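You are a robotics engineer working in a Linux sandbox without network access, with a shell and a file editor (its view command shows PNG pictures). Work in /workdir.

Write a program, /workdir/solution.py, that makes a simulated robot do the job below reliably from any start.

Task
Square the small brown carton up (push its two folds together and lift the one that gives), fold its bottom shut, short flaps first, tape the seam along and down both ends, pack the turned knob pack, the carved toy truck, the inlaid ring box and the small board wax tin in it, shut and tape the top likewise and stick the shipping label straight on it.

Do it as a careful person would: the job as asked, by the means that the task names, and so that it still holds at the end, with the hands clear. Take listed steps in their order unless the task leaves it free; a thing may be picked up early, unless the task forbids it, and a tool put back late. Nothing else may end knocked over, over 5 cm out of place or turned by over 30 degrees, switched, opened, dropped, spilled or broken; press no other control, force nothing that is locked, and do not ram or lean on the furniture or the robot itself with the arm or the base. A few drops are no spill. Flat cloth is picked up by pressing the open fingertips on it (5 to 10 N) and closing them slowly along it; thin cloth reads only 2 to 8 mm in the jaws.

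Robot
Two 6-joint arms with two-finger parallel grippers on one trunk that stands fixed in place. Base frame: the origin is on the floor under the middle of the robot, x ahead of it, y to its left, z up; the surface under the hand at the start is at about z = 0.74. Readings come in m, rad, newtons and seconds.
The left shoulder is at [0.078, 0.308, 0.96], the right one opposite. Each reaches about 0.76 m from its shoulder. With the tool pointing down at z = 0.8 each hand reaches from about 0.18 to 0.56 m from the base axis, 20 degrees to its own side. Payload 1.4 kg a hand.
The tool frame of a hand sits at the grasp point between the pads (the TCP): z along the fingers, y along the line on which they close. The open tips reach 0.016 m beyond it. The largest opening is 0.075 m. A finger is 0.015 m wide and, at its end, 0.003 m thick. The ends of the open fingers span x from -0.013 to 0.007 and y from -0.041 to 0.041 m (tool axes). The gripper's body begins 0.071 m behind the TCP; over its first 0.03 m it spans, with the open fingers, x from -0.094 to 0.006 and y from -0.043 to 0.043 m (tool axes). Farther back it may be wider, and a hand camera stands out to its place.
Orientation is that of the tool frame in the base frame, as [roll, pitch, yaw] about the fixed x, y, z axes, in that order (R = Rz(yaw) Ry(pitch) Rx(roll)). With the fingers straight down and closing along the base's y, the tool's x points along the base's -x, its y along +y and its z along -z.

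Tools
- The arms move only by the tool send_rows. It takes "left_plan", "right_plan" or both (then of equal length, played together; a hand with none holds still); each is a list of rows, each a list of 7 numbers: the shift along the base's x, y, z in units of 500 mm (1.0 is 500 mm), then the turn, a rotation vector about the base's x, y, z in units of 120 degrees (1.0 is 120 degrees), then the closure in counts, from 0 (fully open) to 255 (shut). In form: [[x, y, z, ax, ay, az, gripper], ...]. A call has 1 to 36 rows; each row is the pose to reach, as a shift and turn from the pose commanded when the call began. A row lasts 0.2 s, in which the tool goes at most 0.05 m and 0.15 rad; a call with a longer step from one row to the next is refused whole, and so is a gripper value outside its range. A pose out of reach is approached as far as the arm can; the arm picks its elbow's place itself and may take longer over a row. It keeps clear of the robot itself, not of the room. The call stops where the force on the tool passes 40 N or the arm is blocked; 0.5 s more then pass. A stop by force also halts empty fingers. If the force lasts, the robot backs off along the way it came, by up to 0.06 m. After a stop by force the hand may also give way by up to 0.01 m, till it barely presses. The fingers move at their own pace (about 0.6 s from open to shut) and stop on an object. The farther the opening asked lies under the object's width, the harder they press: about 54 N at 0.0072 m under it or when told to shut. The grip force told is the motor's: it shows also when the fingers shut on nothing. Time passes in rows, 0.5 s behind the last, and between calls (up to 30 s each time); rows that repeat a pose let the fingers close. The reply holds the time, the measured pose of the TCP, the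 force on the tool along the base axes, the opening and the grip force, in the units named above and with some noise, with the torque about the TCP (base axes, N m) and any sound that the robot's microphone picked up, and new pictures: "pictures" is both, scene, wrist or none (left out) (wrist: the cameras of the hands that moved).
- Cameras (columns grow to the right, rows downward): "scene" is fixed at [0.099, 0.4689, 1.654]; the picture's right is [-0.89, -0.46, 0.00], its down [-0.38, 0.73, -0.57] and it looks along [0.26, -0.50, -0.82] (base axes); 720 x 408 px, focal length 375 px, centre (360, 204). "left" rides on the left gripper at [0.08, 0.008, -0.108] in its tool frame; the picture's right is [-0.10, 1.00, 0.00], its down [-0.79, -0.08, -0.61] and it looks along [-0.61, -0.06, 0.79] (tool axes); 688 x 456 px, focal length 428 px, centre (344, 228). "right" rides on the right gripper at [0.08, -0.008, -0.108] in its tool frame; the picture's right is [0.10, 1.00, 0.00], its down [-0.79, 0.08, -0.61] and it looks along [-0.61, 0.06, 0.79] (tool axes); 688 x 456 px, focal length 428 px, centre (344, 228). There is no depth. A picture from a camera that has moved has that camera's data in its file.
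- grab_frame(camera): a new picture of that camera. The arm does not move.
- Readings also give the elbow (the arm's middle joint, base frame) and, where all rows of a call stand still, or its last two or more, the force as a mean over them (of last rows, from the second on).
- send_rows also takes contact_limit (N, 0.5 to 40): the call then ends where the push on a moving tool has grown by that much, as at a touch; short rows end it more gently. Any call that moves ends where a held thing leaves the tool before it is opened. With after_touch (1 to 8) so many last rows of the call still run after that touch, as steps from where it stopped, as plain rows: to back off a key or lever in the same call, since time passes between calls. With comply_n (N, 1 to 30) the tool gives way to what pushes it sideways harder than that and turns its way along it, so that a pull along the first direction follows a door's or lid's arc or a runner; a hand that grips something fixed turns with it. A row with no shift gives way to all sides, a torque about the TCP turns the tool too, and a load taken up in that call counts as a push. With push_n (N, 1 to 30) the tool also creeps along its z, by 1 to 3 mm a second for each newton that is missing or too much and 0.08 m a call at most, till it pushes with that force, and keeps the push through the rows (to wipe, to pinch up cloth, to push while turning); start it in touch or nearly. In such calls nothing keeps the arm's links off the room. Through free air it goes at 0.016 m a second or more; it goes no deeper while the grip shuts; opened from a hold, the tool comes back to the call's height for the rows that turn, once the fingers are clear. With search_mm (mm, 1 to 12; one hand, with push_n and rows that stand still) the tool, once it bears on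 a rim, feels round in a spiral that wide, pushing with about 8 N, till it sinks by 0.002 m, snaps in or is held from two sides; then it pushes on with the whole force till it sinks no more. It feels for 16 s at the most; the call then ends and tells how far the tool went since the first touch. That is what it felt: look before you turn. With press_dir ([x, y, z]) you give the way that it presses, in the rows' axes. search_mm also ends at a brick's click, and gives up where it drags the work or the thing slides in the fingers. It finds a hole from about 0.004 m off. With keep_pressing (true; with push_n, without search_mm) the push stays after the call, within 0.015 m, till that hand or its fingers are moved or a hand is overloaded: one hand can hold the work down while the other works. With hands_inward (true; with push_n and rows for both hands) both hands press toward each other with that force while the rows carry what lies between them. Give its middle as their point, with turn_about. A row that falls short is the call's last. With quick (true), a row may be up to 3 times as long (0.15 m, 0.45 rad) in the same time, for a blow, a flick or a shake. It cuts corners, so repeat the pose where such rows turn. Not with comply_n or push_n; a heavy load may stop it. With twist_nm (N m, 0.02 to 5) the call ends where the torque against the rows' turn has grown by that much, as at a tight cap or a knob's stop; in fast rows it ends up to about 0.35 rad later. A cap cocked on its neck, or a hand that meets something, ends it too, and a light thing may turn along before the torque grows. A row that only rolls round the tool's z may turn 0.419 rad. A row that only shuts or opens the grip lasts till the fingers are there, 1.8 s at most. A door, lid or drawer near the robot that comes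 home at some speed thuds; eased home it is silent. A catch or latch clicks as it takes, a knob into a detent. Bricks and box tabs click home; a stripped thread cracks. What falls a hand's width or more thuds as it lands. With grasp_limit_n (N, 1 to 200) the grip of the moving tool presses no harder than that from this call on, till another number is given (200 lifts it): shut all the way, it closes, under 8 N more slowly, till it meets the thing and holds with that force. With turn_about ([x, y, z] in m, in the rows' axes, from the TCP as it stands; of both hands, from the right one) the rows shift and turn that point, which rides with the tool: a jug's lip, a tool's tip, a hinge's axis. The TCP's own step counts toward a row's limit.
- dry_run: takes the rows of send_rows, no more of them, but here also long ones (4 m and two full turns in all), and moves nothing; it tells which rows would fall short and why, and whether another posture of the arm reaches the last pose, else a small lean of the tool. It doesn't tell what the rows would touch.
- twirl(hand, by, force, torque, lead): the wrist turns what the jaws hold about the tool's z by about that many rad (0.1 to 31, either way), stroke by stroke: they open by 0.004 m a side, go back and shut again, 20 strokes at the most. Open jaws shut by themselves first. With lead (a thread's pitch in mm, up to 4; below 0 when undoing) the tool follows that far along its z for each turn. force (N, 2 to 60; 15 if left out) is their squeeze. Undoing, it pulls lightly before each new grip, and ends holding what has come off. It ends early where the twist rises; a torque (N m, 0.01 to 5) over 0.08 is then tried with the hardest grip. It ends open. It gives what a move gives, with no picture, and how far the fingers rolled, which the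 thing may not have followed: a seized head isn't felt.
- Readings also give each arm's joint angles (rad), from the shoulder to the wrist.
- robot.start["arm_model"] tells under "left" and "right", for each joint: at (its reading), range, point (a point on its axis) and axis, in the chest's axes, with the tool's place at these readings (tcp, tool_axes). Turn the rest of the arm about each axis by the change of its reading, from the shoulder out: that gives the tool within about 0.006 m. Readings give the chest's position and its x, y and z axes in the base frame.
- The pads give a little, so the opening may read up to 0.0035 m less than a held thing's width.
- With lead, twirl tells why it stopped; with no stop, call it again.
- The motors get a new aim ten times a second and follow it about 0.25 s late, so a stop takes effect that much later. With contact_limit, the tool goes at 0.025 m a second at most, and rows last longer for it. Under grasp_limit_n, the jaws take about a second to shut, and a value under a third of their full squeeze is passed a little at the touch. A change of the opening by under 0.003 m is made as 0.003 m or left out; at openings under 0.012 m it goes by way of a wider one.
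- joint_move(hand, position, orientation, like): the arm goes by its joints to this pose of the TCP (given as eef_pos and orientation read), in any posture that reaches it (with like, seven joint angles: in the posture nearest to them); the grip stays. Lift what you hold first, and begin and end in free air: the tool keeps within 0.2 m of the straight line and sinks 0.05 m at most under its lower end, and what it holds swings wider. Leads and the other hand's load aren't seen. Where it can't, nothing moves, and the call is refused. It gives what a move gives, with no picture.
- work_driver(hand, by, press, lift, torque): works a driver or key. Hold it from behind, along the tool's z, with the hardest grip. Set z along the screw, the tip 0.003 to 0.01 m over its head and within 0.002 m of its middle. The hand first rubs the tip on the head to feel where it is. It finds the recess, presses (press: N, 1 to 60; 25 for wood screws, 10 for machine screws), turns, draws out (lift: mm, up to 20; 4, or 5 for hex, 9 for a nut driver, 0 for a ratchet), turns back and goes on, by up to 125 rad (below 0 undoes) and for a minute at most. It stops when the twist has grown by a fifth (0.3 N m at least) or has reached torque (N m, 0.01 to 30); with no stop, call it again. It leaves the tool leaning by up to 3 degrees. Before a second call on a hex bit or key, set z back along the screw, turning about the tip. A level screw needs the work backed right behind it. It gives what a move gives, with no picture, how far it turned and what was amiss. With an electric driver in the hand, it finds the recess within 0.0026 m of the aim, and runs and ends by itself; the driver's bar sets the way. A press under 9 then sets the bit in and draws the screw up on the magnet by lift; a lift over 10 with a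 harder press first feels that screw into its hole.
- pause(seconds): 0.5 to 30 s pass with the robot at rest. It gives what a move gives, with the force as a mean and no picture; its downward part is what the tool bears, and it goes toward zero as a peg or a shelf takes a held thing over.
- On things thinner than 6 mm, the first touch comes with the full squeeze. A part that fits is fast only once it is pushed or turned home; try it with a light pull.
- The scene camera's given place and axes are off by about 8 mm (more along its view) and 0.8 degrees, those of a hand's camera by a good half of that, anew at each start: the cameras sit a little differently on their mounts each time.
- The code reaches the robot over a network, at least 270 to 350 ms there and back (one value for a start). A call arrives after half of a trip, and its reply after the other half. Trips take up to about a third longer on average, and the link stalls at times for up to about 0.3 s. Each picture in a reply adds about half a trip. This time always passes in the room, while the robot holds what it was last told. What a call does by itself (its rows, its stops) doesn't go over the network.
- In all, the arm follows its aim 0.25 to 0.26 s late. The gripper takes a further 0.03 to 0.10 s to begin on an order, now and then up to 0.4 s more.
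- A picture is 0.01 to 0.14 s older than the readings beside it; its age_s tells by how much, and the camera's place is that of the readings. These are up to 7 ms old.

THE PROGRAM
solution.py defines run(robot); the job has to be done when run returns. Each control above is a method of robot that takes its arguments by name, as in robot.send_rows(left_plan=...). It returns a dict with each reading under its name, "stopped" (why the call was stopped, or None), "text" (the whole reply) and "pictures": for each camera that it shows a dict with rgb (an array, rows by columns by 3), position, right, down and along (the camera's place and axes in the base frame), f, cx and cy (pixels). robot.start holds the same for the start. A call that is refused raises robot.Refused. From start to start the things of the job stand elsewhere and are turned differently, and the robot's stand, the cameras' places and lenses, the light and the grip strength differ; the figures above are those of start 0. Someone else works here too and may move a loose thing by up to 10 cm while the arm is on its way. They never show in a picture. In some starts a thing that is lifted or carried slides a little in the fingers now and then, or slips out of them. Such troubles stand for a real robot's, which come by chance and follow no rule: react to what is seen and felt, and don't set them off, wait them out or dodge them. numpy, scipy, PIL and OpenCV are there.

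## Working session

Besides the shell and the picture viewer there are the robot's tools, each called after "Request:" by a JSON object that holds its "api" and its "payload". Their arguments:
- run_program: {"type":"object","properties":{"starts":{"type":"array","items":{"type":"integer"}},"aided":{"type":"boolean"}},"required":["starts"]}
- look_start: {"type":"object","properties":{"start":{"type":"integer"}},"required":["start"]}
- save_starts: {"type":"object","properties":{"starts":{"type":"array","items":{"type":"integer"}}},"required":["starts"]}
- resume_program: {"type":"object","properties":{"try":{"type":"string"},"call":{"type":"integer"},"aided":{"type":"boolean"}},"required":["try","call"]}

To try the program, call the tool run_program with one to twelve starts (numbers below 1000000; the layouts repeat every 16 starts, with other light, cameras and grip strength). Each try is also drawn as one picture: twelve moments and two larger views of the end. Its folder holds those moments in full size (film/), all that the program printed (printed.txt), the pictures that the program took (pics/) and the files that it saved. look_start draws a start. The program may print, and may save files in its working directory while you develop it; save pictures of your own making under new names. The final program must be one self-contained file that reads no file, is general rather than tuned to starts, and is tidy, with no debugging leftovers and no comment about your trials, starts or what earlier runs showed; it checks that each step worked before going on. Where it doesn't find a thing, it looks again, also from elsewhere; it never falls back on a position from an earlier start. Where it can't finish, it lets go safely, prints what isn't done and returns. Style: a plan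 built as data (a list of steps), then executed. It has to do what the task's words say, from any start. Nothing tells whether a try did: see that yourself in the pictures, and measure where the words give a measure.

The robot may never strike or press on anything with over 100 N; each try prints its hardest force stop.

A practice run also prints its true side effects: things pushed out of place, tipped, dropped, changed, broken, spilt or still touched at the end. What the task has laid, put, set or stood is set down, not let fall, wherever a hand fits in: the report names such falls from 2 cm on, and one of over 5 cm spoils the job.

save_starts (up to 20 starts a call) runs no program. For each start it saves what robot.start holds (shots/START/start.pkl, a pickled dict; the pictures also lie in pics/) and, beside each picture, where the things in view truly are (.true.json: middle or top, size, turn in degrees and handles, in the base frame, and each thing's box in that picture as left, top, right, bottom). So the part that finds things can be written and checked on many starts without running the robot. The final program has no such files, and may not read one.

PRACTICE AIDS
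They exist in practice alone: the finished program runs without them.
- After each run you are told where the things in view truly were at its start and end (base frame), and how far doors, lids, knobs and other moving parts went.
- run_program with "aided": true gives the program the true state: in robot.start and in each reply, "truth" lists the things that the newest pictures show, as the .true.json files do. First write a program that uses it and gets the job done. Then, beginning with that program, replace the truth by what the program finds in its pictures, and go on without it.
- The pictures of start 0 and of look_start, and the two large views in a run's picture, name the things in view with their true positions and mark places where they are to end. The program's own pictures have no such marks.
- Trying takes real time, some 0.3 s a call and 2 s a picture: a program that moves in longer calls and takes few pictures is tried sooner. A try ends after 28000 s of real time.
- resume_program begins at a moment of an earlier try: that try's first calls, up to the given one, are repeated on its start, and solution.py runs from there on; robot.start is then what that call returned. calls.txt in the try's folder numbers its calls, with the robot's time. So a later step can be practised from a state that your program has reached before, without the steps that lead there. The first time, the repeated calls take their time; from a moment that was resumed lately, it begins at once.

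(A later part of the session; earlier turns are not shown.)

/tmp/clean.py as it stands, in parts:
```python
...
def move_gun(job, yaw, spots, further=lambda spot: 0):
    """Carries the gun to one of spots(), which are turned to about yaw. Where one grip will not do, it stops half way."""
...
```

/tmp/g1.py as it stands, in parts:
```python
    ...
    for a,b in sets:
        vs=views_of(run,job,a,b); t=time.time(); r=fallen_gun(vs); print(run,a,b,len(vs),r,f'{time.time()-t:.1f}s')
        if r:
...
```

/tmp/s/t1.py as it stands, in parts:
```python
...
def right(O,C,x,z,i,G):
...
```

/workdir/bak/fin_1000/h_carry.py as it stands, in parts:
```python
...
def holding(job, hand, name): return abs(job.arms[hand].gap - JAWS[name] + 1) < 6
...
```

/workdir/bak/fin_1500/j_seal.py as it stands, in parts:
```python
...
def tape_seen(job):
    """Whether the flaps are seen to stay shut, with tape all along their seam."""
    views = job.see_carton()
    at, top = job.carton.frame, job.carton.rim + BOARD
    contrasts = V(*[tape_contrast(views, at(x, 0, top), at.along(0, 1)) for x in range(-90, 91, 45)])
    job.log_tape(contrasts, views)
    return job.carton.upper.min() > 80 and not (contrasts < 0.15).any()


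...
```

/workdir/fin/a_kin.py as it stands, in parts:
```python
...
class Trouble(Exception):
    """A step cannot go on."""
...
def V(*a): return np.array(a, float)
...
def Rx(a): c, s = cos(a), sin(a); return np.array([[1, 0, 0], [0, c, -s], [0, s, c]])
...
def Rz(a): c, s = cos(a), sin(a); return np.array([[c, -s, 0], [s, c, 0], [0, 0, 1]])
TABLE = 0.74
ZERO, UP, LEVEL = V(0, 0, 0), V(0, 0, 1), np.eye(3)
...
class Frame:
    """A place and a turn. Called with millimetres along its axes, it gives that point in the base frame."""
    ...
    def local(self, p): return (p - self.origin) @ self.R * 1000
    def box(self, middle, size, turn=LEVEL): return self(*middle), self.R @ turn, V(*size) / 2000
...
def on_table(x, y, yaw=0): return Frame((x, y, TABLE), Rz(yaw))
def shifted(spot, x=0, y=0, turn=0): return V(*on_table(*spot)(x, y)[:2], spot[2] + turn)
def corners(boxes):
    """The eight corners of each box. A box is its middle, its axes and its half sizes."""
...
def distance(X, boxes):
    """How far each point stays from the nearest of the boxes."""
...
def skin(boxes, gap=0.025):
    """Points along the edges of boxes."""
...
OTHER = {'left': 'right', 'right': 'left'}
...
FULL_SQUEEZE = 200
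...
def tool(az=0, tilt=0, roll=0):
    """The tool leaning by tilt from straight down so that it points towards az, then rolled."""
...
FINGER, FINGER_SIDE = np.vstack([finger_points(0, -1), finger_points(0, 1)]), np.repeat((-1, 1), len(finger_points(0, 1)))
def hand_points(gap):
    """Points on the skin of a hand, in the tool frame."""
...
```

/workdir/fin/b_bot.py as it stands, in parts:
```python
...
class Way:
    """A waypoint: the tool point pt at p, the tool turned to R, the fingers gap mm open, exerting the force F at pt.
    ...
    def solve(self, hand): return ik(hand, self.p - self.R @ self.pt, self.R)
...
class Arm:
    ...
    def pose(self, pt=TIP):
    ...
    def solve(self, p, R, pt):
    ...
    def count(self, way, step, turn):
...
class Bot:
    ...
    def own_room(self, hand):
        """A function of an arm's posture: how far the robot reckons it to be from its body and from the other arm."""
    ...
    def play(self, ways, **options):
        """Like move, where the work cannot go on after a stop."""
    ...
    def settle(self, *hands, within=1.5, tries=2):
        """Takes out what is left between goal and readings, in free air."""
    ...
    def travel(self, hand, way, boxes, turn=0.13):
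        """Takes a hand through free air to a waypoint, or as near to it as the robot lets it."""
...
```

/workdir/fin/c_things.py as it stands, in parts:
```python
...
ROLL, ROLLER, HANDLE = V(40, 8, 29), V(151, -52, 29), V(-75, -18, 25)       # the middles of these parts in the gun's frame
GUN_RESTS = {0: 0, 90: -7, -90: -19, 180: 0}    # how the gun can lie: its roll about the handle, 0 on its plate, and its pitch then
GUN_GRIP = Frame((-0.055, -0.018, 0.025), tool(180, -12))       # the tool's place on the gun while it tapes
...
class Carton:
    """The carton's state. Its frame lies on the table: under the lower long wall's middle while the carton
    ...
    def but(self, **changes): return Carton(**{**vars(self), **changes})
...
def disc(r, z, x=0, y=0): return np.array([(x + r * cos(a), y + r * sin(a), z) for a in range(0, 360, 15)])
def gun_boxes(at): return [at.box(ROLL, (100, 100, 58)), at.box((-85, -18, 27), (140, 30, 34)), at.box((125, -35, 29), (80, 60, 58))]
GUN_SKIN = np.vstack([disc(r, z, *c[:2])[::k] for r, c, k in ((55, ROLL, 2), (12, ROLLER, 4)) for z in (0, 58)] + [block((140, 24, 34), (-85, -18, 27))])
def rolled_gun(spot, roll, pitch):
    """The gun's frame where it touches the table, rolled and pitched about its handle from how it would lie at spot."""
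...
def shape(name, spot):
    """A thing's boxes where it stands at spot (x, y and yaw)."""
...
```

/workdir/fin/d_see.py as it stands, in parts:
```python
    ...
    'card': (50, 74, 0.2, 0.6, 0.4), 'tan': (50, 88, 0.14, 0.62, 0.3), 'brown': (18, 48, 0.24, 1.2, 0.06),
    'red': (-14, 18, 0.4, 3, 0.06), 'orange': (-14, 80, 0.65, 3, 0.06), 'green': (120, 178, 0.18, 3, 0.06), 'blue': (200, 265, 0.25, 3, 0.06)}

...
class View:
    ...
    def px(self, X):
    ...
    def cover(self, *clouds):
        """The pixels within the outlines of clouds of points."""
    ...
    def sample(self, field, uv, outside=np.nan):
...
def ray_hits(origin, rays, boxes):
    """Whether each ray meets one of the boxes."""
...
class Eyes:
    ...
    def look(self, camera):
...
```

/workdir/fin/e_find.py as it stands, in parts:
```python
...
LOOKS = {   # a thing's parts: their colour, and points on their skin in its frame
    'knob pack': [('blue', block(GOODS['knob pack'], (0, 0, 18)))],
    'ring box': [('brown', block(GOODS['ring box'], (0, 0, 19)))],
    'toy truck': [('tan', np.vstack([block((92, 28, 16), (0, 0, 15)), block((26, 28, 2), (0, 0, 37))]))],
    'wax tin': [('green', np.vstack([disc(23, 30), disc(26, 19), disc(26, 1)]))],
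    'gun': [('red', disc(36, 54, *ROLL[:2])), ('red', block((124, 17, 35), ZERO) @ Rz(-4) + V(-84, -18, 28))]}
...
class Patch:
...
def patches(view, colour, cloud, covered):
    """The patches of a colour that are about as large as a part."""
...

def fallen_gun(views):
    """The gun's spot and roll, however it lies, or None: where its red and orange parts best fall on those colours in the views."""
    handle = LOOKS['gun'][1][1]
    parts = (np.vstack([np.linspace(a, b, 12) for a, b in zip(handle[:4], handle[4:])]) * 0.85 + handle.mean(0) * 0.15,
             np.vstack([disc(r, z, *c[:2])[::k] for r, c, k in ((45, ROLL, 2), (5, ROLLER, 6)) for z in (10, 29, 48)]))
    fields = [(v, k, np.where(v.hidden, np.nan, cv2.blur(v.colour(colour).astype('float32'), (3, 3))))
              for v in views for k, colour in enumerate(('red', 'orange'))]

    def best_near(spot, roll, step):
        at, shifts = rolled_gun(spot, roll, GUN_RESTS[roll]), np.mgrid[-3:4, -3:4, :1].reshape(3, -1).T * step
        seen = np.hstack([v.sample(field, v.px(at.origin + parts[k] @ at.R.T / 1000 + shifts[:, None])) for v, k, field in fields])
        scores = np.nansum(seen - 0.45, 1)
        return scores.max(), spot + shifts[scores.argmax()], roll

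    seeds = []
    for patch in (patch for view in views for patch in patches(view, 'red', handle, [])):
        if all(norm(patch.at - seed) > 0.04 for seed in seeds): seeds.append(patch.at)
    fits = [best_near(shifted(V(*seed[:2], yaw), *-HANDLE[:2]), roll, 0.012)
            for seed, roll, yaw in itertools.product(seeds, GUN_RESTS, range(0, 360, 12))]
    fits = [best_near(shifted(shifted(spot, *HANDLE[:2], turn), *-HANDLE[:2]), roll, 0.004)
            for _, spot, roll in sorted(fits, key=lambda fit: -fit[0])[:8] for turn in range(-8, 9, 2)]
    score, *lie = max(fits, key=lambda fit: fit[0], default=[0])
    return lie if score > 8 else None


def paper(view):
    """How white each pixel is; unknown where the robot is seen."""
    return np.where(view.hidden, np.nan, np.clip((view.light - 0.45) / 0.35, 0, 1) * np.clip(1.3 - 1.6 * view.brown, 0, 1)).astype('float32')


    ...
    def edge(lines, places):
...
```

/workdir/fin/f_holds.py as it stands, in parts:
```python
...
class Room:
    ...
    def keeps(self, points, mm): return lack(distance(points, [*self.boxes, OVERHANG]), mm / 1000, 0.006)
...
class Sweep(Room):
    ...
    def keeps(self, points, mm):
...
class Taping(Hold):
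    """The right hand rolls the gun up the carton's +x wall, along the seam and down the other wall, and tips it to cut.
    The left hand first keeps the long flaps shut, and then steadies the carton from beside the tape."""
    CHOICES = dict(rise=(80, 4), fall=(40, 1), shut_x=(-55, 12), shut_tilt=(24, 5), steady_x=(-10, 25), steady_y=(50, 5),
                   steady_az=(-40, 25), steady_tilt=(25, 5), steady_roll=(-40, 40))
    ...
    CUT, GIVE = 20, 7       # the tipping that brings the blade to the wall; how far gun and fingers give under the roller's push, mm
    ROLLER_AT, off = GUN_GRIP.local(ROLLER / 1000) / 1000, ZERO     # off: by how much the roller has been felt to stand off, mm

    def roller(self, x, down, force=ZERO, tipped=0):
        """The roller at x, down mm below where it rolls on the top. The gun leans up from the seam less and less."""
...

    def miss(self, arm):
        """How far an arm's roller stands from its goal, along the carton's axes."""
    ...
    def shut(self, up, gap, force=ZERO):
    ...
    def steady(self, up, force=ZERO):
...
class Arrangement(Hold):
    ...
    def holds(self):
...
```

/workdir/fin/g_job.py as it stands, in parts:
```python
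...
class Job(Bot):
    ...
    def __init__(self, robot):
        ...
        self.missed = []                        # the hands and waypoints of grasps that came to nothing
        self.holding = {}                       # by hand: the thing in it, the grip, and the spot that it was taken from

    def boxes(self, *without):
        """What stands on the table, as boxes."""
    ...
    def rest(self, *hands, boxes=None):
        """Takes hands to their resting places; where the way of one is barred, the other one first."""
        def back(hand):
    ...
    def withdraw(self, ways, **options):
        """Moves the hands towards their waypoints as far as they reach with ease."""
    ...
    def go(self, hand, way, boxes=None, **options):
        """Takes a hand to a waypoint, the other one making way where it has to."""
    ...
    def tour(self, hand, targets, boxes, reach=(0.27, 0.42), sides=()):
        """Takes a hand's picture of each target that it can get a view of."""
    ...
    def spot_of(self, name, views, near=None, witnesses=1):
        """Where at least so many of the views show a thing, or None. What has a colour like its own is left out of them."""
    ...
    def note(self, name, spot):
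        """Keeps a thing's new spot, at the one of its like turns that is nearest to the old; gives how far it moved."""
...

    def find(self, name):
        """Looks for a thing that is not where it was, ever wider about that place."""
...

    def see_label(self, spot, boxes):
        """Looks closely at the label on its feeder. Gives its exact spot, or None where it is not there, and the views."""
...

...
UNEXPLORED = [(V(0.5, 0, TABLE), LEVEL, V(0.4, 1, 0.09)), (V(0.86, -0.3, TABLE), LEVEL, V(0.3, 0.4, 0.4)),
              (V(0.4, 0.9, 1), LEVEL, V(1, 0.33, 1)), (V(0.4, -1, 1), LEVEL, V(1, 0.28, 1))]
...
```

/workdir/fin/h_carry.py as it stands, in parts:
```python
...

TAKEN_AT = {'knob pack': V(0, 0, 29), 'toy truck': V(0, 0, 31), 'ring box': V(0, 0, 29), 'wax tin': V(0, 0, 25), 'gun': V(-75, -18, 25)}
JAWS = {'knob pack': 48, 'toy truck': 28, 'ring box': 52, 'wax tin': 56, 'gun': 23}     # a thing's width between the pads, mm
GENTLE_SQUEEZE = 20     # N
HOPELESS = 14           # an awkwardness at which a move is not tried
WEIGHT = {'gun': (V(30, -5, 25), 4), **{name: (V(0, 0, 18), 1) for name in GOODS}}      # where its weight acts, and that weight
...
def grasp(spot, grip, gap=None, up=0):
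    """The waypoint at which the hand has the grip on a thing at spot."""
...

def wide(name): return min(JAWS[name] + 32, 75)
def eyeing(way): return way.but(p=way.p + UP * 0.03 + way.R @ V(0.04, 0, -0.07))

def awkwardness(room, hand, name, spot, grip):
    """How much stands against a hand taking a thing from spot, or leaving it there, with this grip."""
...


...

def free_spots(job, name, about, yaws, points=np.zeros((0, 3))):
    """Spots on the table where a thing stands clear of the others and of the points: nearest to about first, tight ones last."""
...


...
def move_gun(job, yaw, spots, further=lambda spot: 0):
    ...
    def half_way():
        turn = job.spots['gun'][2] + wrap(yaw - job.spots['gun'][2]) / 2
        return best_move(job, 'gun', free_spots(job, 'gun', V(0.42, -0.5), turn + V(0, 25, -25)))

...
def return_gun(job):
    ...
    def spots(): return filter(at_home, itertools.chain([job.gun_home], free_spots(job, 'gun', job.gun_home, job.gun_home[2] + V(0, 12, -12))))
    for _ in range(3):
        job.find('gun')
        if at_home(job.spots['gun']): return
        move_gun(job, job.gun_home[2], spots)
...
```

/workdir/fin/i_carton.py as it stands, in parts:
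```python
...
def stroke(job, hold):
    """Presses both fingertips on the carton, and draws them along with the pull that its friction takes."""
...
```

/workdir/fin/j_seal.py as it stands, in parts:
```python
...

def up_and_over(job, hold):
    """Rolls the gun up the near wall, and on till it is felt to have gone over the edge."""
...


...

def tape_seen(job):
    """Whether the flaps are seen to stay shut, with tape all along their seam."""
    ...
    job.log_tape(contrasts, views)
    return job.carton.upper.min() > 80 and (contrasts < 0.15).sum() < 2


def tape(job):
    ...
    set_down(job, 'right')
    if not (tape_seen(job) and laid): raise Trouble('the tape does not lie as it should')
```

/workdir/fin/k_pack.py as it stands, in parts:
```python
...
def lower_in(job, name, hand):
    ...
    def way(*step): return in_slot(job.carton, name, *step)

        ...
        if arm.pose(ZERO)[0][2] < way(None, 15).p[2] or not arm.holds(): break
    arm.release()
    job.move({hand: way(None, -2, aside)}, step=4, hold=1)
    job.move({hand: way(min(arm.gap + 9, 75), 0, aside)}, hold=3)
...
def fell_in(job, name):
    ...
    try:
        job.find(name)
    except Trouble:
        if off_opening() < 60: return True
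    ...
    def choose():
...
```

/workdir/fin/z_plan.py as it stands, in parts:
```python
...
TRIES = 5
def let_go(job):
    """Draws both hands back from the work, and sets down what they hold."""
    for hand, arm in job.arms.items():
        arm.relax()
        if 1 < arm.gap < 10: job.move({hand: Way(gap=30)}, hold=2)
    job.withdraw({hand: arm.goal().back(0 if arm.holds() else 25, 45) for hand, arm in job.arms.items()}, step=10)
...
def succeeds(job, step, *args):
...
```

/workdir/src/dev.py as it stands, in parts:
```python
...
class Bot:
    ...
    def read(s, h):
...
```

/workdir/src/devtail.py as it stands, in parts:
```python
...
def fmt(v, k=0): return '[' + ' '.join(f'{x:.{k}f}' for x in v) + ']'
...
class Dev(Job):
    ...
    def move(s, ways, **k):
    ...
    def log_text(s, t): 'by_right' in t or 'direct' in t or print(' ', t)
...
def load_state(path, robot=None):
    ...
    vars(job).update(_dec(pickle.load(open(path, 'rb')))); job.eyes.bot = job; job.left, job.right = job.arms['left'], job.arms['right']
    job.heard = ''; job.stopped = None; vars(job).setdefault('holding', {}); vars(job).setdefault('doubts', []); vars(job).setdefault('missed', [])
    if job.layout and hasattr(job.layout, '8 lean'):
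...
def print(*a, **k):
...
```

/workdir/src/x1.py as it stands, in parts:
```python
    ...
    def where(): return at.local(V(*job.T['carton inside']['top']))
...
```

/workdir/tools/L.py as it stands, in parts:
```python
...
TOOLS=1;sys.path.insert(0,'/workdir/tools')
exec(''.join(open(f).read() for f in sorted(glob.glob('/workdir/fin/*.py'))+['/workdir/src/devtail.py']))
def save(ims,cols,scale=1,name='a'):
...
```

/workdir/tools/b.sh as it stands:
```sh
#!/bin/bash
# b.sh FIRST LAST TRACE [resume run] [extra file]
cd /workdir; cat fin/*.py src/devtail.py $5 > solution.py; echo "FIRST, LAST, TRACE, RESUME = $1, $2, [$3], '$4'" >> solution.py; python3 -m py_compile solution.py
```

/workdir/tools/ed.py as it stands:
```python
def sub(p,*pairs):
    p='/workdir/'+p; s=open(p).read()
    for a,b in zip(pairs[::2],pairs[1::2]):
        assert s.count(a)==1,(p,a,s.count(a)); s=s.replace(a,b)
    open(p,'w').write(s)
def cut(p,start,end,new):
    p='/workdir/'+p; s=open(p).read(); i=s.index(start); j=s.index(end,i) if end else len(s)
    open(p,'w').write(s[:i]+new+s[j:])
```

View /workdir/pics/a.png

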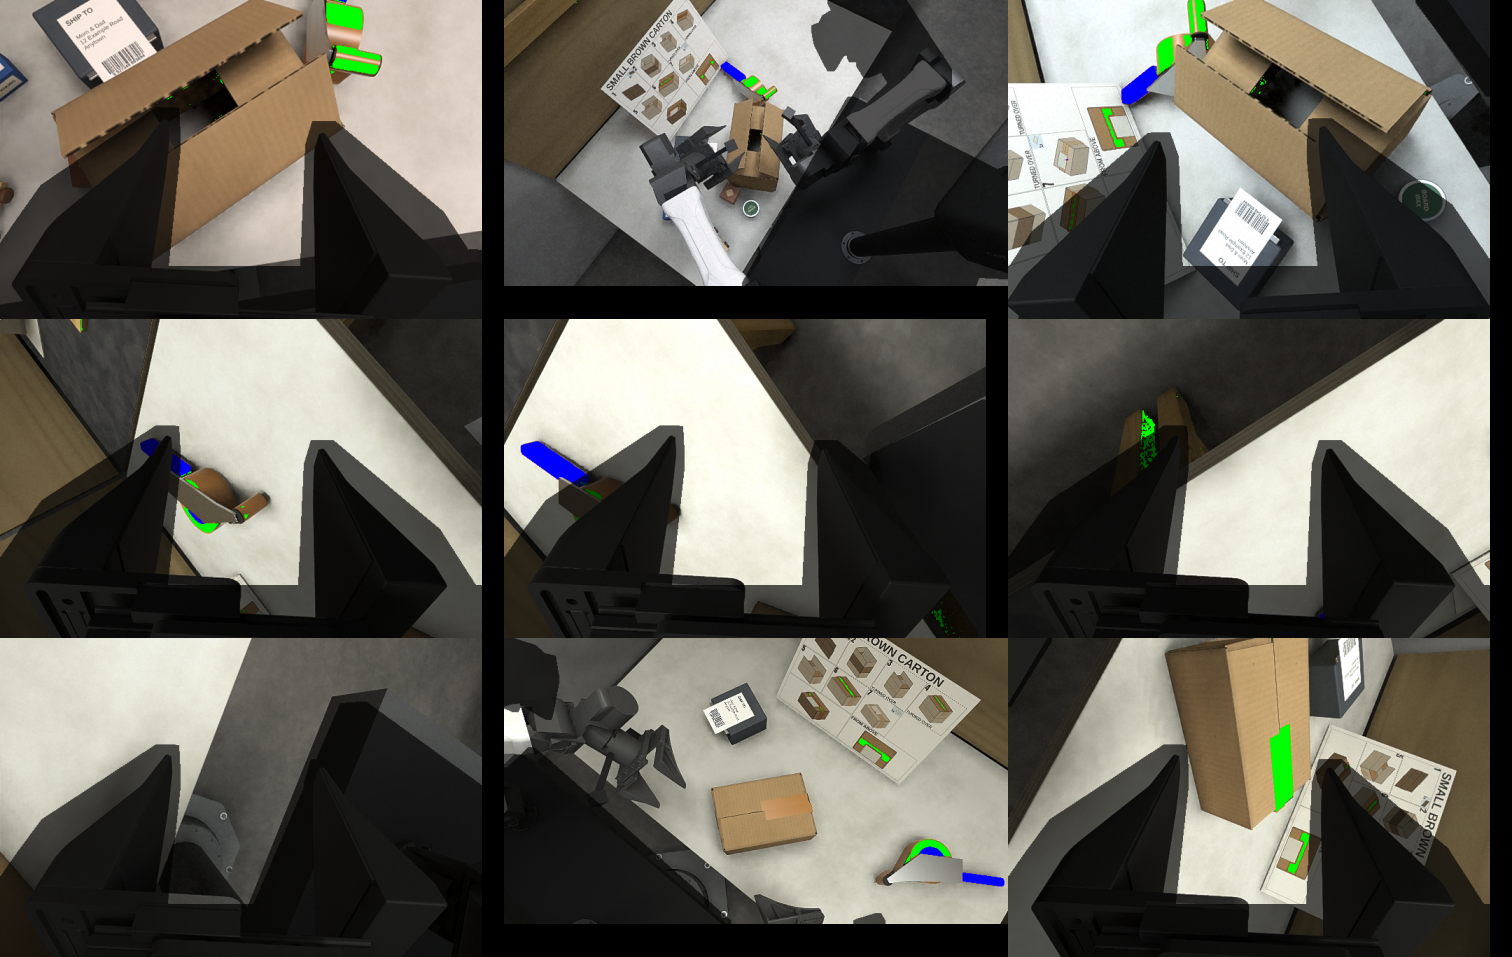

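```bash
cd /workdir; cat > /tmp/e2.py <<'E'
exec(open('/workdir/tools/ed.py').read())
cut('fin/e_find.py','def fallen_gun(','def paper(view):','''def fallen_gun(views, covering):
    """The gun's spot and roll, however it lies, or None: where its red and orange parts best fall on those colours in the views."""
    handle = LOOKS['gun'][1][1]
    parts = {'red': np.linspace(handle[:4], handle[4:], 14).reshape(-1, 3) * 0.9 + handle.mean(0) * 0.1,
             'orange': np.vstack([disc(r, z, *c[:2])[::k] for r, c, k in ((48, ROLL, 2), (7, ROLLER, 6)) for z in (8, 29, 51)])}
    fields = [(v, cloud, np.where(v.hidden | v.cover(*corners(covering)), np.nan, cv2.blur(v.colour(colour).astype('float32'), (3, 3))))
              for v in views for colour, cloud in parts.items()]

    def best_near(place, yaw, roll, step):
        at = rolled_gun(shifted(V(*place[:2], yaw), *-HANDLE[:2]), roll, GUN_RESTS[roll])
        shifts, scores = np.mgrid[-3:4, -3:4, :1].reshape(3, -1).T * step, 0
        for view, cloud, field in fields:
            X = at.origin + cloud @ at.R.T / 1000
            behind_plate = ray_hits(view.p, X - view.p, [at.box((55, -22, 1), (190, 62, 2), Rz(-10))]) & (at.local(view.p)[2] < 0)
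            seen = view.sample(field, view.px(X + shifts[:, None]))
            scores = scores + np.maximum(np.nansum(np.where(behind_plate, 0.3 - 0.6 * seen, seen - 0.55), 1), -3)
        return scores.max(), place + shifts[scores.argmax()], yaw, roll

    seeds = []
    for patch in (patch for view in views for patch in patches(view, 'red', handle, [])):
        if all(norm(patch.at - seed) > 0.04 for seed in seeds): seeds.append(patch.at)
    fits = [best_near(*lie, 0.012) for lie in itertools.product(seeds, range(0, 360, 10), GUN_RESTS)]
    fits = [best_near(place, yaw + turn, roll, 0.003) for _, place, yaw, roll in sorted(fits, key=lambda fit: -fit[0])[:10] for turn in range(-6, 7, 2)]
    if not fits: return None
    _, place, yaw, roll = max(fits, key=lambda fit: fit[0])
    if 'DEBUG' in globals(): print([(r, round(max([f[0] for f in fits if f[3] == r], default=0))) for r in GUN_RESTS])
    return shifted(V(*place[:2], yaw), *-HANDLE[:2]), roll


''')
sub('fin/d_see.py', "'orange': (-14, 80, 0.65, 3, 0.06)", "'orange': (-14, 80, 0.3, 3, 0.06)")
E
python3 /tmp/e2.py; sed -i 's/r=fallen_gun(vs)/DEBUG=1; r=fallen_gun(vs,job.boxes("gun"))/' /tmp/g1.py; python3 /tmp/g1.py
```

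```text
[(0, 0), (90, 0), (-90, 65), (180, 31)]
103_start109 285 295 5 (array([  0.5221586 ,  -0.32562916, 166.        ]), -90) 0.8s
[(0, 26), (90, 0), (-90, 44), (180, 25)]
103_start109 296 330 14 (array([  0.51961847,  -0.32778998, 162.        ]), -90) 1.0s
[(0, 15), (90, 9), (-90, 39), (180, 17)]
103_start109 400 421 9 (array([  0.52562943,  -0.32938001, 162.        ]), -90) 0.6s
[(0, 15), (90, 0), (-90, 21), (180, 15)]
103_start109 421 421 1 (array([  0.52178053,  -0.32948692, 162.        ]), -90) 0.1s
[(0, 0), (90, 23), (-90, 21), (180, 43)]
102_start73 762 772 6 (array([  0.57418062,  -0.57322516, 122.        ]), 180) 0.4s
[(0, 7), (90, 0), (-90, 9), (180, 40)]
102_start73 777 784 5 (array([  0.56800525,  -0.56479197, 122.        ]), 180) 0.7s
[(0, 13), (90, 0), (-90, 0), (180, 25)]
102_start73 784 784 1 (array([  0.56800525,  -0.56479197, 122.        ]), 180) 0.1s
[(0, 62), (90, 42), (-90, 0), (180, 53)]
103_start99 3 20 7 (array([  0.35360978,  -0.57009027, 340.        ]), 0) 0.9s
```

View /workdir/pics/a.png

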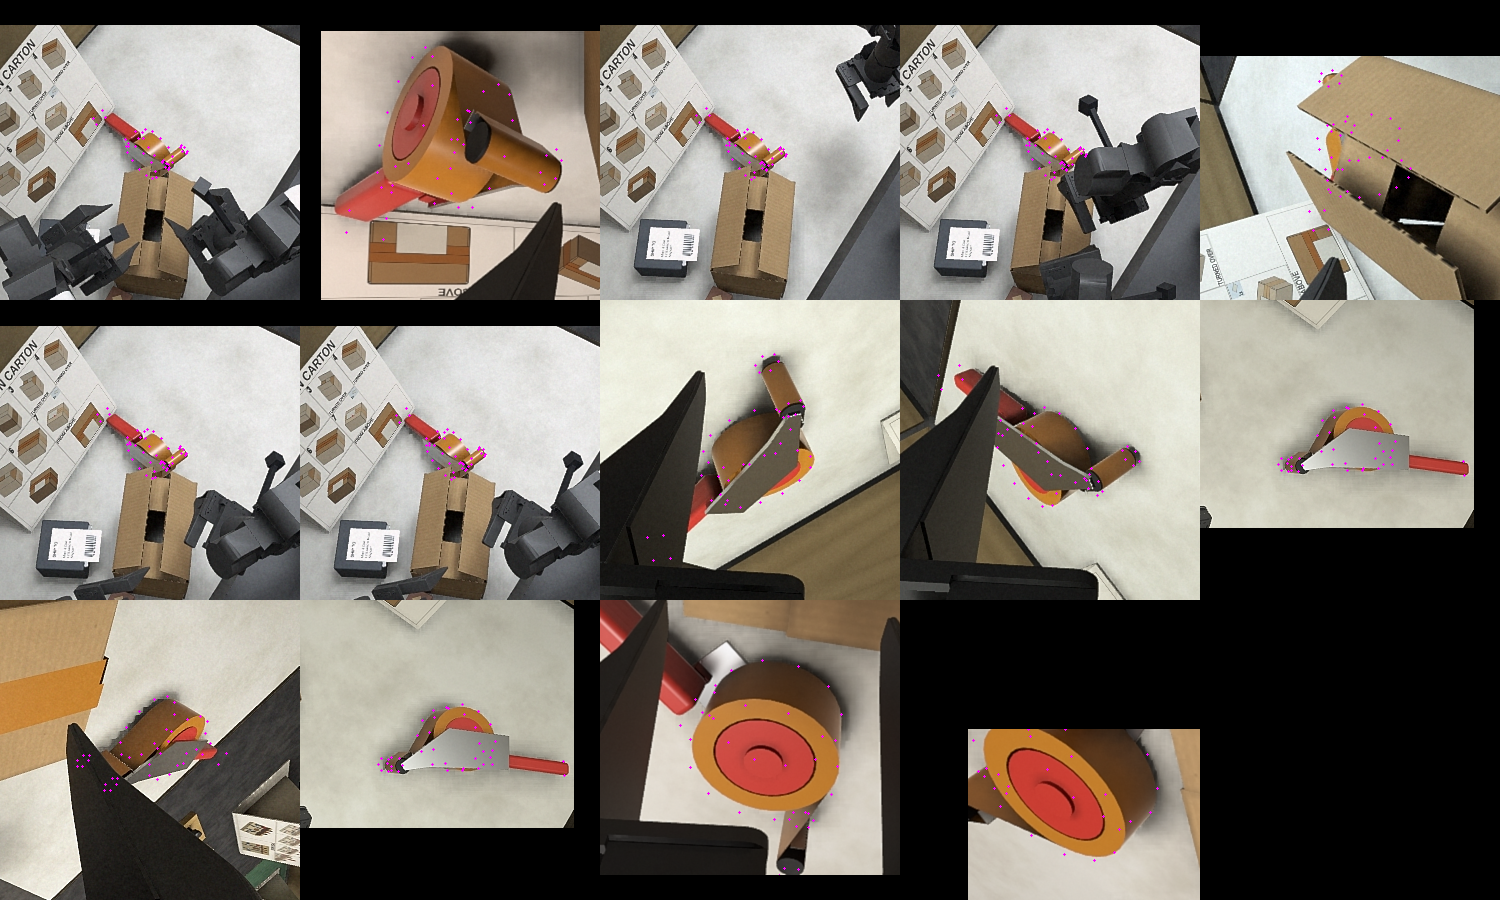

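```bash
cd /workdir; cat > /tmp/e3.py <<'E'
exec(open('/workdir/tools/ed.py').read())
sub('fin/e_find.py', "    if 'DEBUG' in globals(): print([(r, round(max([f[0] for f in fits if f[3] == r], default=0))) for r in GUN_RESTS])\n", "")
cut('fin/g_job.py', '    def find(self, name):', '    def see_label(', '''    def search(self, name):
        """Looks for a thing ever wider about its last place. Gives its spot, or None, and the views."""
        self.rest()
        last, views = on_table(*self.spots[name]), [self.eyes.look('scene')]
        hand = 'left' if last.origin[1] > -0.1 else 'right'
        for spread in (30, 80, 150):
            views += self.tour(hand, [last(*self.rng.normal(size=2) * spread) for _ in range(2)], self.boxes() + UNEXPLORED[:1])
            spot = self.spot_of(name, views)
            if spot is not None: break
            hand = OTHER[hand] if abs(last.origin[1]) < 0.25 else hand
        return spot, views

''')
sub('fin/h_carry.py', "'gun': V(-75, -18, 25)}", "'gun': HANDLE}")
cut('fin/h_carry.py', 'def awkwardness(', 'def free_spots(', '''def hindrance(room, hand, way, work):
    """How much stands against a hand taking a thing at a waypoint, or leaving it there, with the boxes of the work about it."""
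    if way.solve(hand)[1] < 0: return 50
    points = way.p + hand_points(way.gap / 1000) @ way.R.T
    strain = [s for w in (way, way.back(50), eyeing(way)) for s in room.strain({hand: w}, work)]
    strain += [room.keeps(points[:len(FINGER)], 10), room.keeps(points[len(FINGER):], 28) / 2]
    missed = sum(hand == other and norm(way.p - w.p) < 0.02 and norm(way.R - w.R) < 0.4 for other, w in room.missed)
    return norm(strain) + 0.5 * (1 + way.R[2, 2]) + 3 * missed


def awkwardness(room, hand, name, spot, grip):
    """The hindrance to a grip on a thing at spot."""
    return hindrance(room, hand, grasp(spot, grip, wide(name)), shape(name, spot)[::2] * (name == 'gun'))


def take(job, name, hand, way, grip):
    """Shuts a hand on a thing at a waypoint, and lifts it. Tells whether the hand then holds it."""
    arm = job.arms[hand]
    job.move({hand: way.back(45)}, hold=1); job.settle(hand)
    if job.move({hand: [way.back(k) for k in (34, 23, 13, 8, 4, 0)]}, hold=1) and norm(arm.pose(ZERO)[0] - way.p) < 0.012:
        job.move({hand: way.but(gap=0)}, hold=5, grasp_limit_n=FULL_SQUEEZE if name == 'gun' else GENTLE_SQUEEZE)
    if arm.opening == 0 and (abs(arm.gap + SPARE - way.gap) < 7 if name == 'gun' else arm.gap > 20):
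        arm.load = grip.local(WEIGHT[name][0] / 1000) / 1000, WEIGHT[name][1]
        arm.held = grip.local(GUN_SKIN / 1000 if name == 'gun' else skin(shape(name, ZERO)) - UP * TABLE) / 1000
        if job.withdraw({hand: way.but(gap=0).back(0, 55)}, hold=1) and arm.holds(): return True
    else:
        job.missed.append((hand, way))
    arm.release()
    job.move({hand: Way(gap=75)}, hold=2); job.withdraw({hand: way.but(gap=75).back(30, 45)})
    return False


def pick(job, name, choose):
    """Takes a thing up from the table. choose() gives the awkwardness, the hand, the grip and whatever goes with them."""
    sought = False
    for _ in range(7):
        cost, *choice = choose()
        if cost > HOPELESS:
            if find(job, name) > 0.01: continue
            raise Trouble(f'there is no way to move the {name}')
        hand, grip = choice[:2]
        job.rest(OTHER[hand])
        job.go(hand, eyeing(grasp(job.spots[name], grip, 75)))
        spot = job.spot_of(name, [job.eyes.look(hand)], job.spots[name])
        sought = spot is None and not sought
        if sought: sought = find(job, name) < 0.02
        elif (spot is None or job.note(name, spot) < 0.02) and take(job, name, hand, grasp(job.spots[name], grip, wide(name)), grip):
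            job.holding[hand] = name, grip, job.spots[name]
            return choice
    raise Trouble(f'the {name} cannot be picked up')


def release(job, hand):
    job.arms[hand].release()
    job.holding.pop(hand, None)


def lost(job, name, hand):
    """Whether a thing has slipped out of the hand. It is then taken to lie below that hand."""
    if job.arms[hand].holds(): return False
    release(job, hand)
    job.spots[name] = V(*job.arms[hand].pose(ZERO)[0][:2], 0)
    return True


def bring(job, name, hand, way):
    """Takes the hand that holds a thing to a waypoint. False where the thing has slipped out."""
    try:
        if job.arms[hand].holds(): job.go(hand, way, job.boxes(name), turn=0.1)
    except Trouble:
        if job.arms[hand].holds(): raise
    return not lost(job, name, hand)


def put(job, name, hand, grip, spot):
    """Sets the thing in a hand down at spot. False where it has slipped out."""
    if not bring(job, name, hand, grasp(spot, grip, up=45)): return False
    job.move({hand: grasp(spot, grip, up=12)}, step=15, hold=1); job.settle(hand)
    if lost(job, name, hand): return False
    release(job, hand)
    job.move({hand: grasp(spot, grip, up=-1)}, step=5, hold=1)
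    job.move({hand: grasp(spot, grip, wide(name))}, hold=3)
    job.withdraw({hand: grasp(spot, grip).back(30, 35)})
    job.spots[name] = V(*spot)
    return True


def set_down(job, hand):
    """Sets the thing in a hand down where it belongs for now."""
    name, grip, spot = job.holding[hand]
    if not put(job, name, hand, grip, spot): find(job, name)


def carry(job, name, choose):
    """Moves a thing. choose() gives the awkwardness, the hand, the grip and the spot to take it to."""
    for _ in range(4):
        if put(job, name, *pick(job, name, choose)): return
        find(job, name)
    raise Trouble(f'the {name} keeps slipping')


def roll_gun(job, spot, roll):
    """Takes the fallen gun by its handle, and sets it down so that it settles a quarter turn nearer to lying on its plate."""
    room, lies, leaves = job.room('gun'), rolled_gun(spot, roll, GUN_RESTS[roll]), rolled_gun(ZERO, -100 if roll == 180 else roll * 0.3, 0)
    def taking(grip): return Way(lies(*HANDLE), lies.R @ grip.R, SPARE + (JAWS['gun'] if roll == 180 else HANDLE_DEPTH), pt=ZERO)
    def leaving(grip): return Frame(leaves(*HANDLE) - UP * TABLE, leaves.R @ grip.R)

    takes = [Frame(HANDLE / 1000, Rx(-roll) @ tool(az, tilt)) for az in (0, 180) for tilt in range(-50, 51, 10)]
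    takes = sorted(((hindrance(room, 'right', taking(grip), gun_boxes(lies)[::2]), grip) for grip in takes), key=lambda t: t[0])[:6]
    goals = itertools.islice(free_spots(job, 'gun', GUN_ROOM, range(-180, 180, 30)), 300)
    cost, grip, goal = min(((cost + hindrance(room, 'right', grasp(goal, leaving(grip), wide('gun')), ()) + k * 0.002, grip, goal)
                            for k, goal in enumerate(goals) for cost, grip in takes), key=lambda m: m[0], default=(50,) * 3)
    job.log_text(f'roll #{job.n} {fmt(spot * V(1000, 1000, 1))} {roll} cost {takes[0][0]:.1f} {cost:.1f} to {fmt(goal * V(1000, 1000, 1))}')
    if cost > HOPELESS: raise Trouble('the fallen gun is out of reach')
    job.go('right', taking(grip).back(70), job.boxes('gun') + gun_boxes(lies))
    if take(job, 'gun', 'right', taking(grip), grip):
        job.holding['right'] = 'gun', leaving(grip), goal
        put(job, 'gun', 'right', leaving(grip), goal)
    job.rest(boxes=job.boxes() + UNEXPLORED[:1])


def find(job, name):
    """Looks for a thing that is not where it was, and gives how far it has moved. A gun that has fallen over is righted."""
    old = job.spots[name]
    for _ in range(6):
        spot, views = job.search(name)
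        if spot is not None:
            job.note(name, spot)
            return norm(spot[:2] - old[:2])
        lie = name == 'gun' and fallen_gun(views, job.boxes('gun'))
        if not lie: break
        job.spots['gun'] = lie[0]
        views += job.tour('right', [on_table(*lie[0])(x) for x in (-70, -20, 30)], job.boxes() + UNEXPLORED[:1])
        job.spots['gun'], roll = fallen_gun(views, job.boxes('gun'))
        if roll: roll_gun(job, job.spots['gun'], roll)
    raise Trouble(f'the {name} is not to be seen')


''')
sub('fin/h_carry.py', "def wide(name): return min(JAWS[name] + 32, 75)", "def wide(name): return min(JAWS[name] + SPARE, 75)",
 "GENTLE_SQUEEZE = 20     # N\n", "HANDLE_DEPTH = 34       # the same for the handle of a gun that stands on edge\nSPARE = 32              # by how much wider the fingers open, mm\nGENTLE_SQUEEZE = 20     # N\nGUN_ROOM = V(0.42, -0.5)    # about where the right hand is freest to turn the gun\n",
 "free_spots(job, 'gun', V(0.42, -0.5), turn", "free_spots(job, 'gun', GUN_ROOM, turn",
 "        job.find('gun')\n", "        find(job, 'gun')\n")
sub('fin/k_pack.py', "        job.find(name)\n", "        find(job, name)\n", "    arm.release()\n", "    release(job, hand)\n")
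sub('fin/z_plan.py', """    for hand, arm in job.arms.items():
        if arm.holds(): set_down(job, hand)
""", "    for hand in list(job.holding): set_down(job, hand)\n")
sub('fin/g_job.py', "the grip, and the spot that it was taken from", "the grip, and the spot to set it down at\n        self.flawed = 0                         # how many strips of tape have not lain as they should")

cut('fin/j_seal.py', 'def up_and_over(', 'def tape_seen(', '''def sounds(job, ways, **options):
    """Plays a stretch of the stroke, and gives what the tape was heard to do on it: rip off the roll, or snap."""
    before = len(job.heard)
    job.play({'right': ways}, **options)
    return re.findall('rip|snap', job.heard[before:])


def up_and_over(job, hold):
    """Rolls the gun up the near wall, and on till it is felt to have gone over the edge. Tells whether the tape took on the wall."""
    end, push = hold.END, V(-hold.PUSH * hold.firm, 0, 0)
    job.play({'right': [hold.roller(end, hold.LOW), hold.roller(end, hold.LOW, push)],
              'left': [hold.shut(0, 40, V(0, 0, -16)), hold.shut(0, 40, V(3, 0, -16))]}, step=8, hold=3)
    taken = sounds(job, hold.roller(end, 34, push), step=6)[-1:] == ['rip']
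    job.heard, wall = '', hold.miss(job.right)[0]
    if abs(wall + hold.GIVE) > 16: raise Trouble('the roller does not meet the wall where it should')
    hold.off = V(wall + hold.GIVE, 0, 0)
    for down in range(26, -20, -5):
        job.play({'right': hold.roller(end, down, 0.8 * push)}, step=5)
        if hold.miss(job.right)[0] < -hold.GIVE - 5: break
    else:
        raise Trouble('the roller does not get over the edge')
    job.play({'right': [hold.roller(end - 16, 0, V(-2, 0, -1)), hold.roller(end - 20, 0, V(-0.5, 0, -6))],
              'left': hold.shut(0, 40, V(0, 0, -16))}, step=4, hold=1)
    return taken


def over_and_down(job, hold):
    """Lets the roller over the far edge, rolls it down that wall and tips the gun till its blade cuts the tape.
    Tells whether the tape came down the wall in one piece."""
    end, push = -hold.END, V(hold.PUSH * hold.firm, 0, 0)
    hold.off = hold.off + UP * (hold.miss(job.right)[2] + hold.GIVE - 2)
    job.play({'right': [hold.roller(end + 8, 1, -3 * UP), hold.roller(end - 10, 8), hold.roller(end - 10, 31)]}, step=6)
    job.play({'right': hold.roller(end, 31, push), 'left': hold.steady(0, V(-3, 0, -16))}, hold=3)
    if hold.miss(job.right)[0] > 25: raise Trouble('the roller does not meet the wall where it should')
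    whole = 'snap' not in job.heard
    down = sounds(job, hold.roller(end, hold.LOW, push), step=5)[:1] == ['rip']
    for tipped in hold.CUT + V(0, 6, 12):
        if 'snap' in sounds(job, hold.roller(end, hold.LOW, push, tipped), turn=0.04, hold=1): break
    job.play({'right': [hold.roller(end, hold.LOW, ZERO, hold.CUT), hold.roller(end - 22, hold.LOW, ZERO, hold.CUT)],
              'left': hold.steady(0, V(0, 0, -16))}, step=8)
    return whole and down


def lay_tape(job):
    """Tapes the seam in one stroke. Tells whether the tape was heard to pay out on both walls and the top without tearing."""
    hold = job.hold(Taping, firm=min(1 + 0.15 * job.flawed, 1.45))
    press = -6 * hold.firm * UP
    job.go('left', hold.shut(62, 75)); job.settle('left')
    job.travel('right', hold.roller(hold.END + 25, hold.LOW), job.boxes('gun'), turn=0.08); job.settle('right')
    if not job.right.holds(): raise Trouble('the gun has slipped out of the hand')
    job.play({'left': hold.shut(30, 75, -3 * UP)}, step=10)
    job.move({'left': [hold.shut(10, 60, -7 * UP), hold.shut(0, 40, -9 * UP)]}, step=3, hold=1)
    job.play({'left': [hold.shut(0, 40, -force * UP) for force in (10, 11, 12, 13, 14)]}, hold=2)
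    taken = up_and_over(job, hold)
    job.play({'right': hold.roller(hold.PAUSE, 0, press)}, step=7)
    job.carton = job.carton.but(upper=[90] * 4)
    job.withdraw({'left': hold.shut(25, 40)})
    job.play({'left': [hold.steady(30), hold.steady(3), hold.steady(0, -16 * UP)]}, step=10, hold=1)
    along = sounds(job, [hold.roller(x, 0, press) for x in (0, -55, -103)], step=8).count('rip') >= 2
    laid = over_and_down(job, hold) and along and taken
    job.withdraw({'left': hold.steady(50)})
    job.rest('left', boxes=job.boxes('gun'))
    job.withdraw({'right': hold.roller(-hold.END - 22, -45, ZERO, hold.CUT)})
    if not along: job.carton = hold.carton
    return laid


''')
sub('fin/j_seal.py', "(contrasts < 0.15).sum() < 2", "not (contrasts < 0.15).any()",
 "    if not (tape_seen(job) and laid): raise Trouble('the tape does not lie as it should')", "    if not (tape_seen(job) and laid):\n        job.flawed += 1\n        raise Trouble('the tape does not lie as it should')")
sub('fin/f_holds.py', "    ROLLER_AT, off = GUN_GRIP", "    PUSH = 5.5              # N\n    ROLLER_AT, off = GUN_GRIP")
sub('src/devtail.py', "vars(job).setdefault('holding', {})", "vars(job)['holding'] = {}; vars(job).setdefault('flawed', 0)")
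E
python3 /tmp/e3.py; head -22 fin/a_kin.py; grep -n "find(\|\.find\b" fin/*.py | grep -v "def \|find_peaks"
```

```text
"""Squares up a flat carton, shuts and tapes its bottom, packs it, shuts and tapes its top and labels it.

The work is listed in PLAN at the end of the file. Lengths are metres in the base frame. Places on a
thing are millimetres in that thing's Frame, and angles that are written out are degrees.
"""
import contextlib
import copy
import itertools
import math

import cv2
import numpy as np
from numpy.linalg import norm
from scipy.optimize import least_squares
from scipy.signal import find_peaks
from scipy.spatial.transform import Rotation

rad, deg = math.radians, math.degrees


class Trouble(Exception):
    """A step cannot go on."""
fin/h_carry.py:68:            if find(job, name) > 0.01: continue
fin/h_carry.py:75:        if sought: sought = find(job, name) < 0.02
fin/h_carry.py:120:    if not put(job, name, hand, grip, spot): find(job, name)
fin/h_carry.py:127:        find(job, name)
fin/h_carry.py:245:        find(job, 'gun')
fin/k_pack.py:75:        find(job, name)
```

```bash
cd /workdir; sed -i 's/^import math$/import math\nimport re/' fin/a_kin.py; cat > src/drop.py <<'E'

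def gun_truth(job):
    t = next((t for n, t in job.T.items() if 'gun' in n), None)
    return t and (fmt(V(*t['centre']) * 1000), t['yaw'], t.get('tilt'))
def drop_test(job):
    rng = np.random.default_rng(int(job.spots['gun'][0] * 1e7) + job.n)
    def regrip(spot): return awkwardness(job.room('gun'), 'right', 'gun', spot, GUN_GRIP)
    if regrip(job.spots['gun']) > 3: move_gun(job, 50, lambda: free_spots(job, 'gun', V(0.38, -0.56), (50, 35, 65)), regrip)
    pick(job, 'gun', lambda: (0, 'right', GUN_GRIP))
    for _ in range(200):
        h = Taping([c[0] for c in Taping.CHOICES.values()], carton=Carton((rng.uniform(.3, .4), rng.uniform(-.45, -.33), rng.uniform(-75, -35)), False, 90, lower=[90] * 4))
        way = h.roller(h.END + 25, rng.uniform(-20, 66), ZERO, rng.uniform(-30, 5))
        if way.solve('right')[1] > 0.1 and distance(way.p[None], job.boxes('gun')).min() > 0.08 and job.own_room('right')(way.solve('right')[0]) > 0.02: break
    job.travel('right', way, job.boxes('gun'), turn=0.08)
    job.move({'right': Way(gap=75)}, hold=8); job.right.release()
    job.withdraw({'right': job.right.goal().back(25, 45)})
    print('  dropped at', fmt(way.p * 1000), '#', job.n)
    try: set_down(job, 'right')
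    finally:
        job.rest(); job.eyes.look('scene'); print('  after #', job.n, fmt(job.spots['gun'] * V(1000, 1000, 1)), gun_truth(job))
PLAN = [PLAN[0], ('drop', drop_test), ('drop', drop_test), ('back', return_gun)]; TRIES = 1
def work(job, step, *args): return succeeds(job, step, *args)
E
bash tools/b.sh 0 3 "1,2" "" src/drop.py
```

```text
(no output)
```

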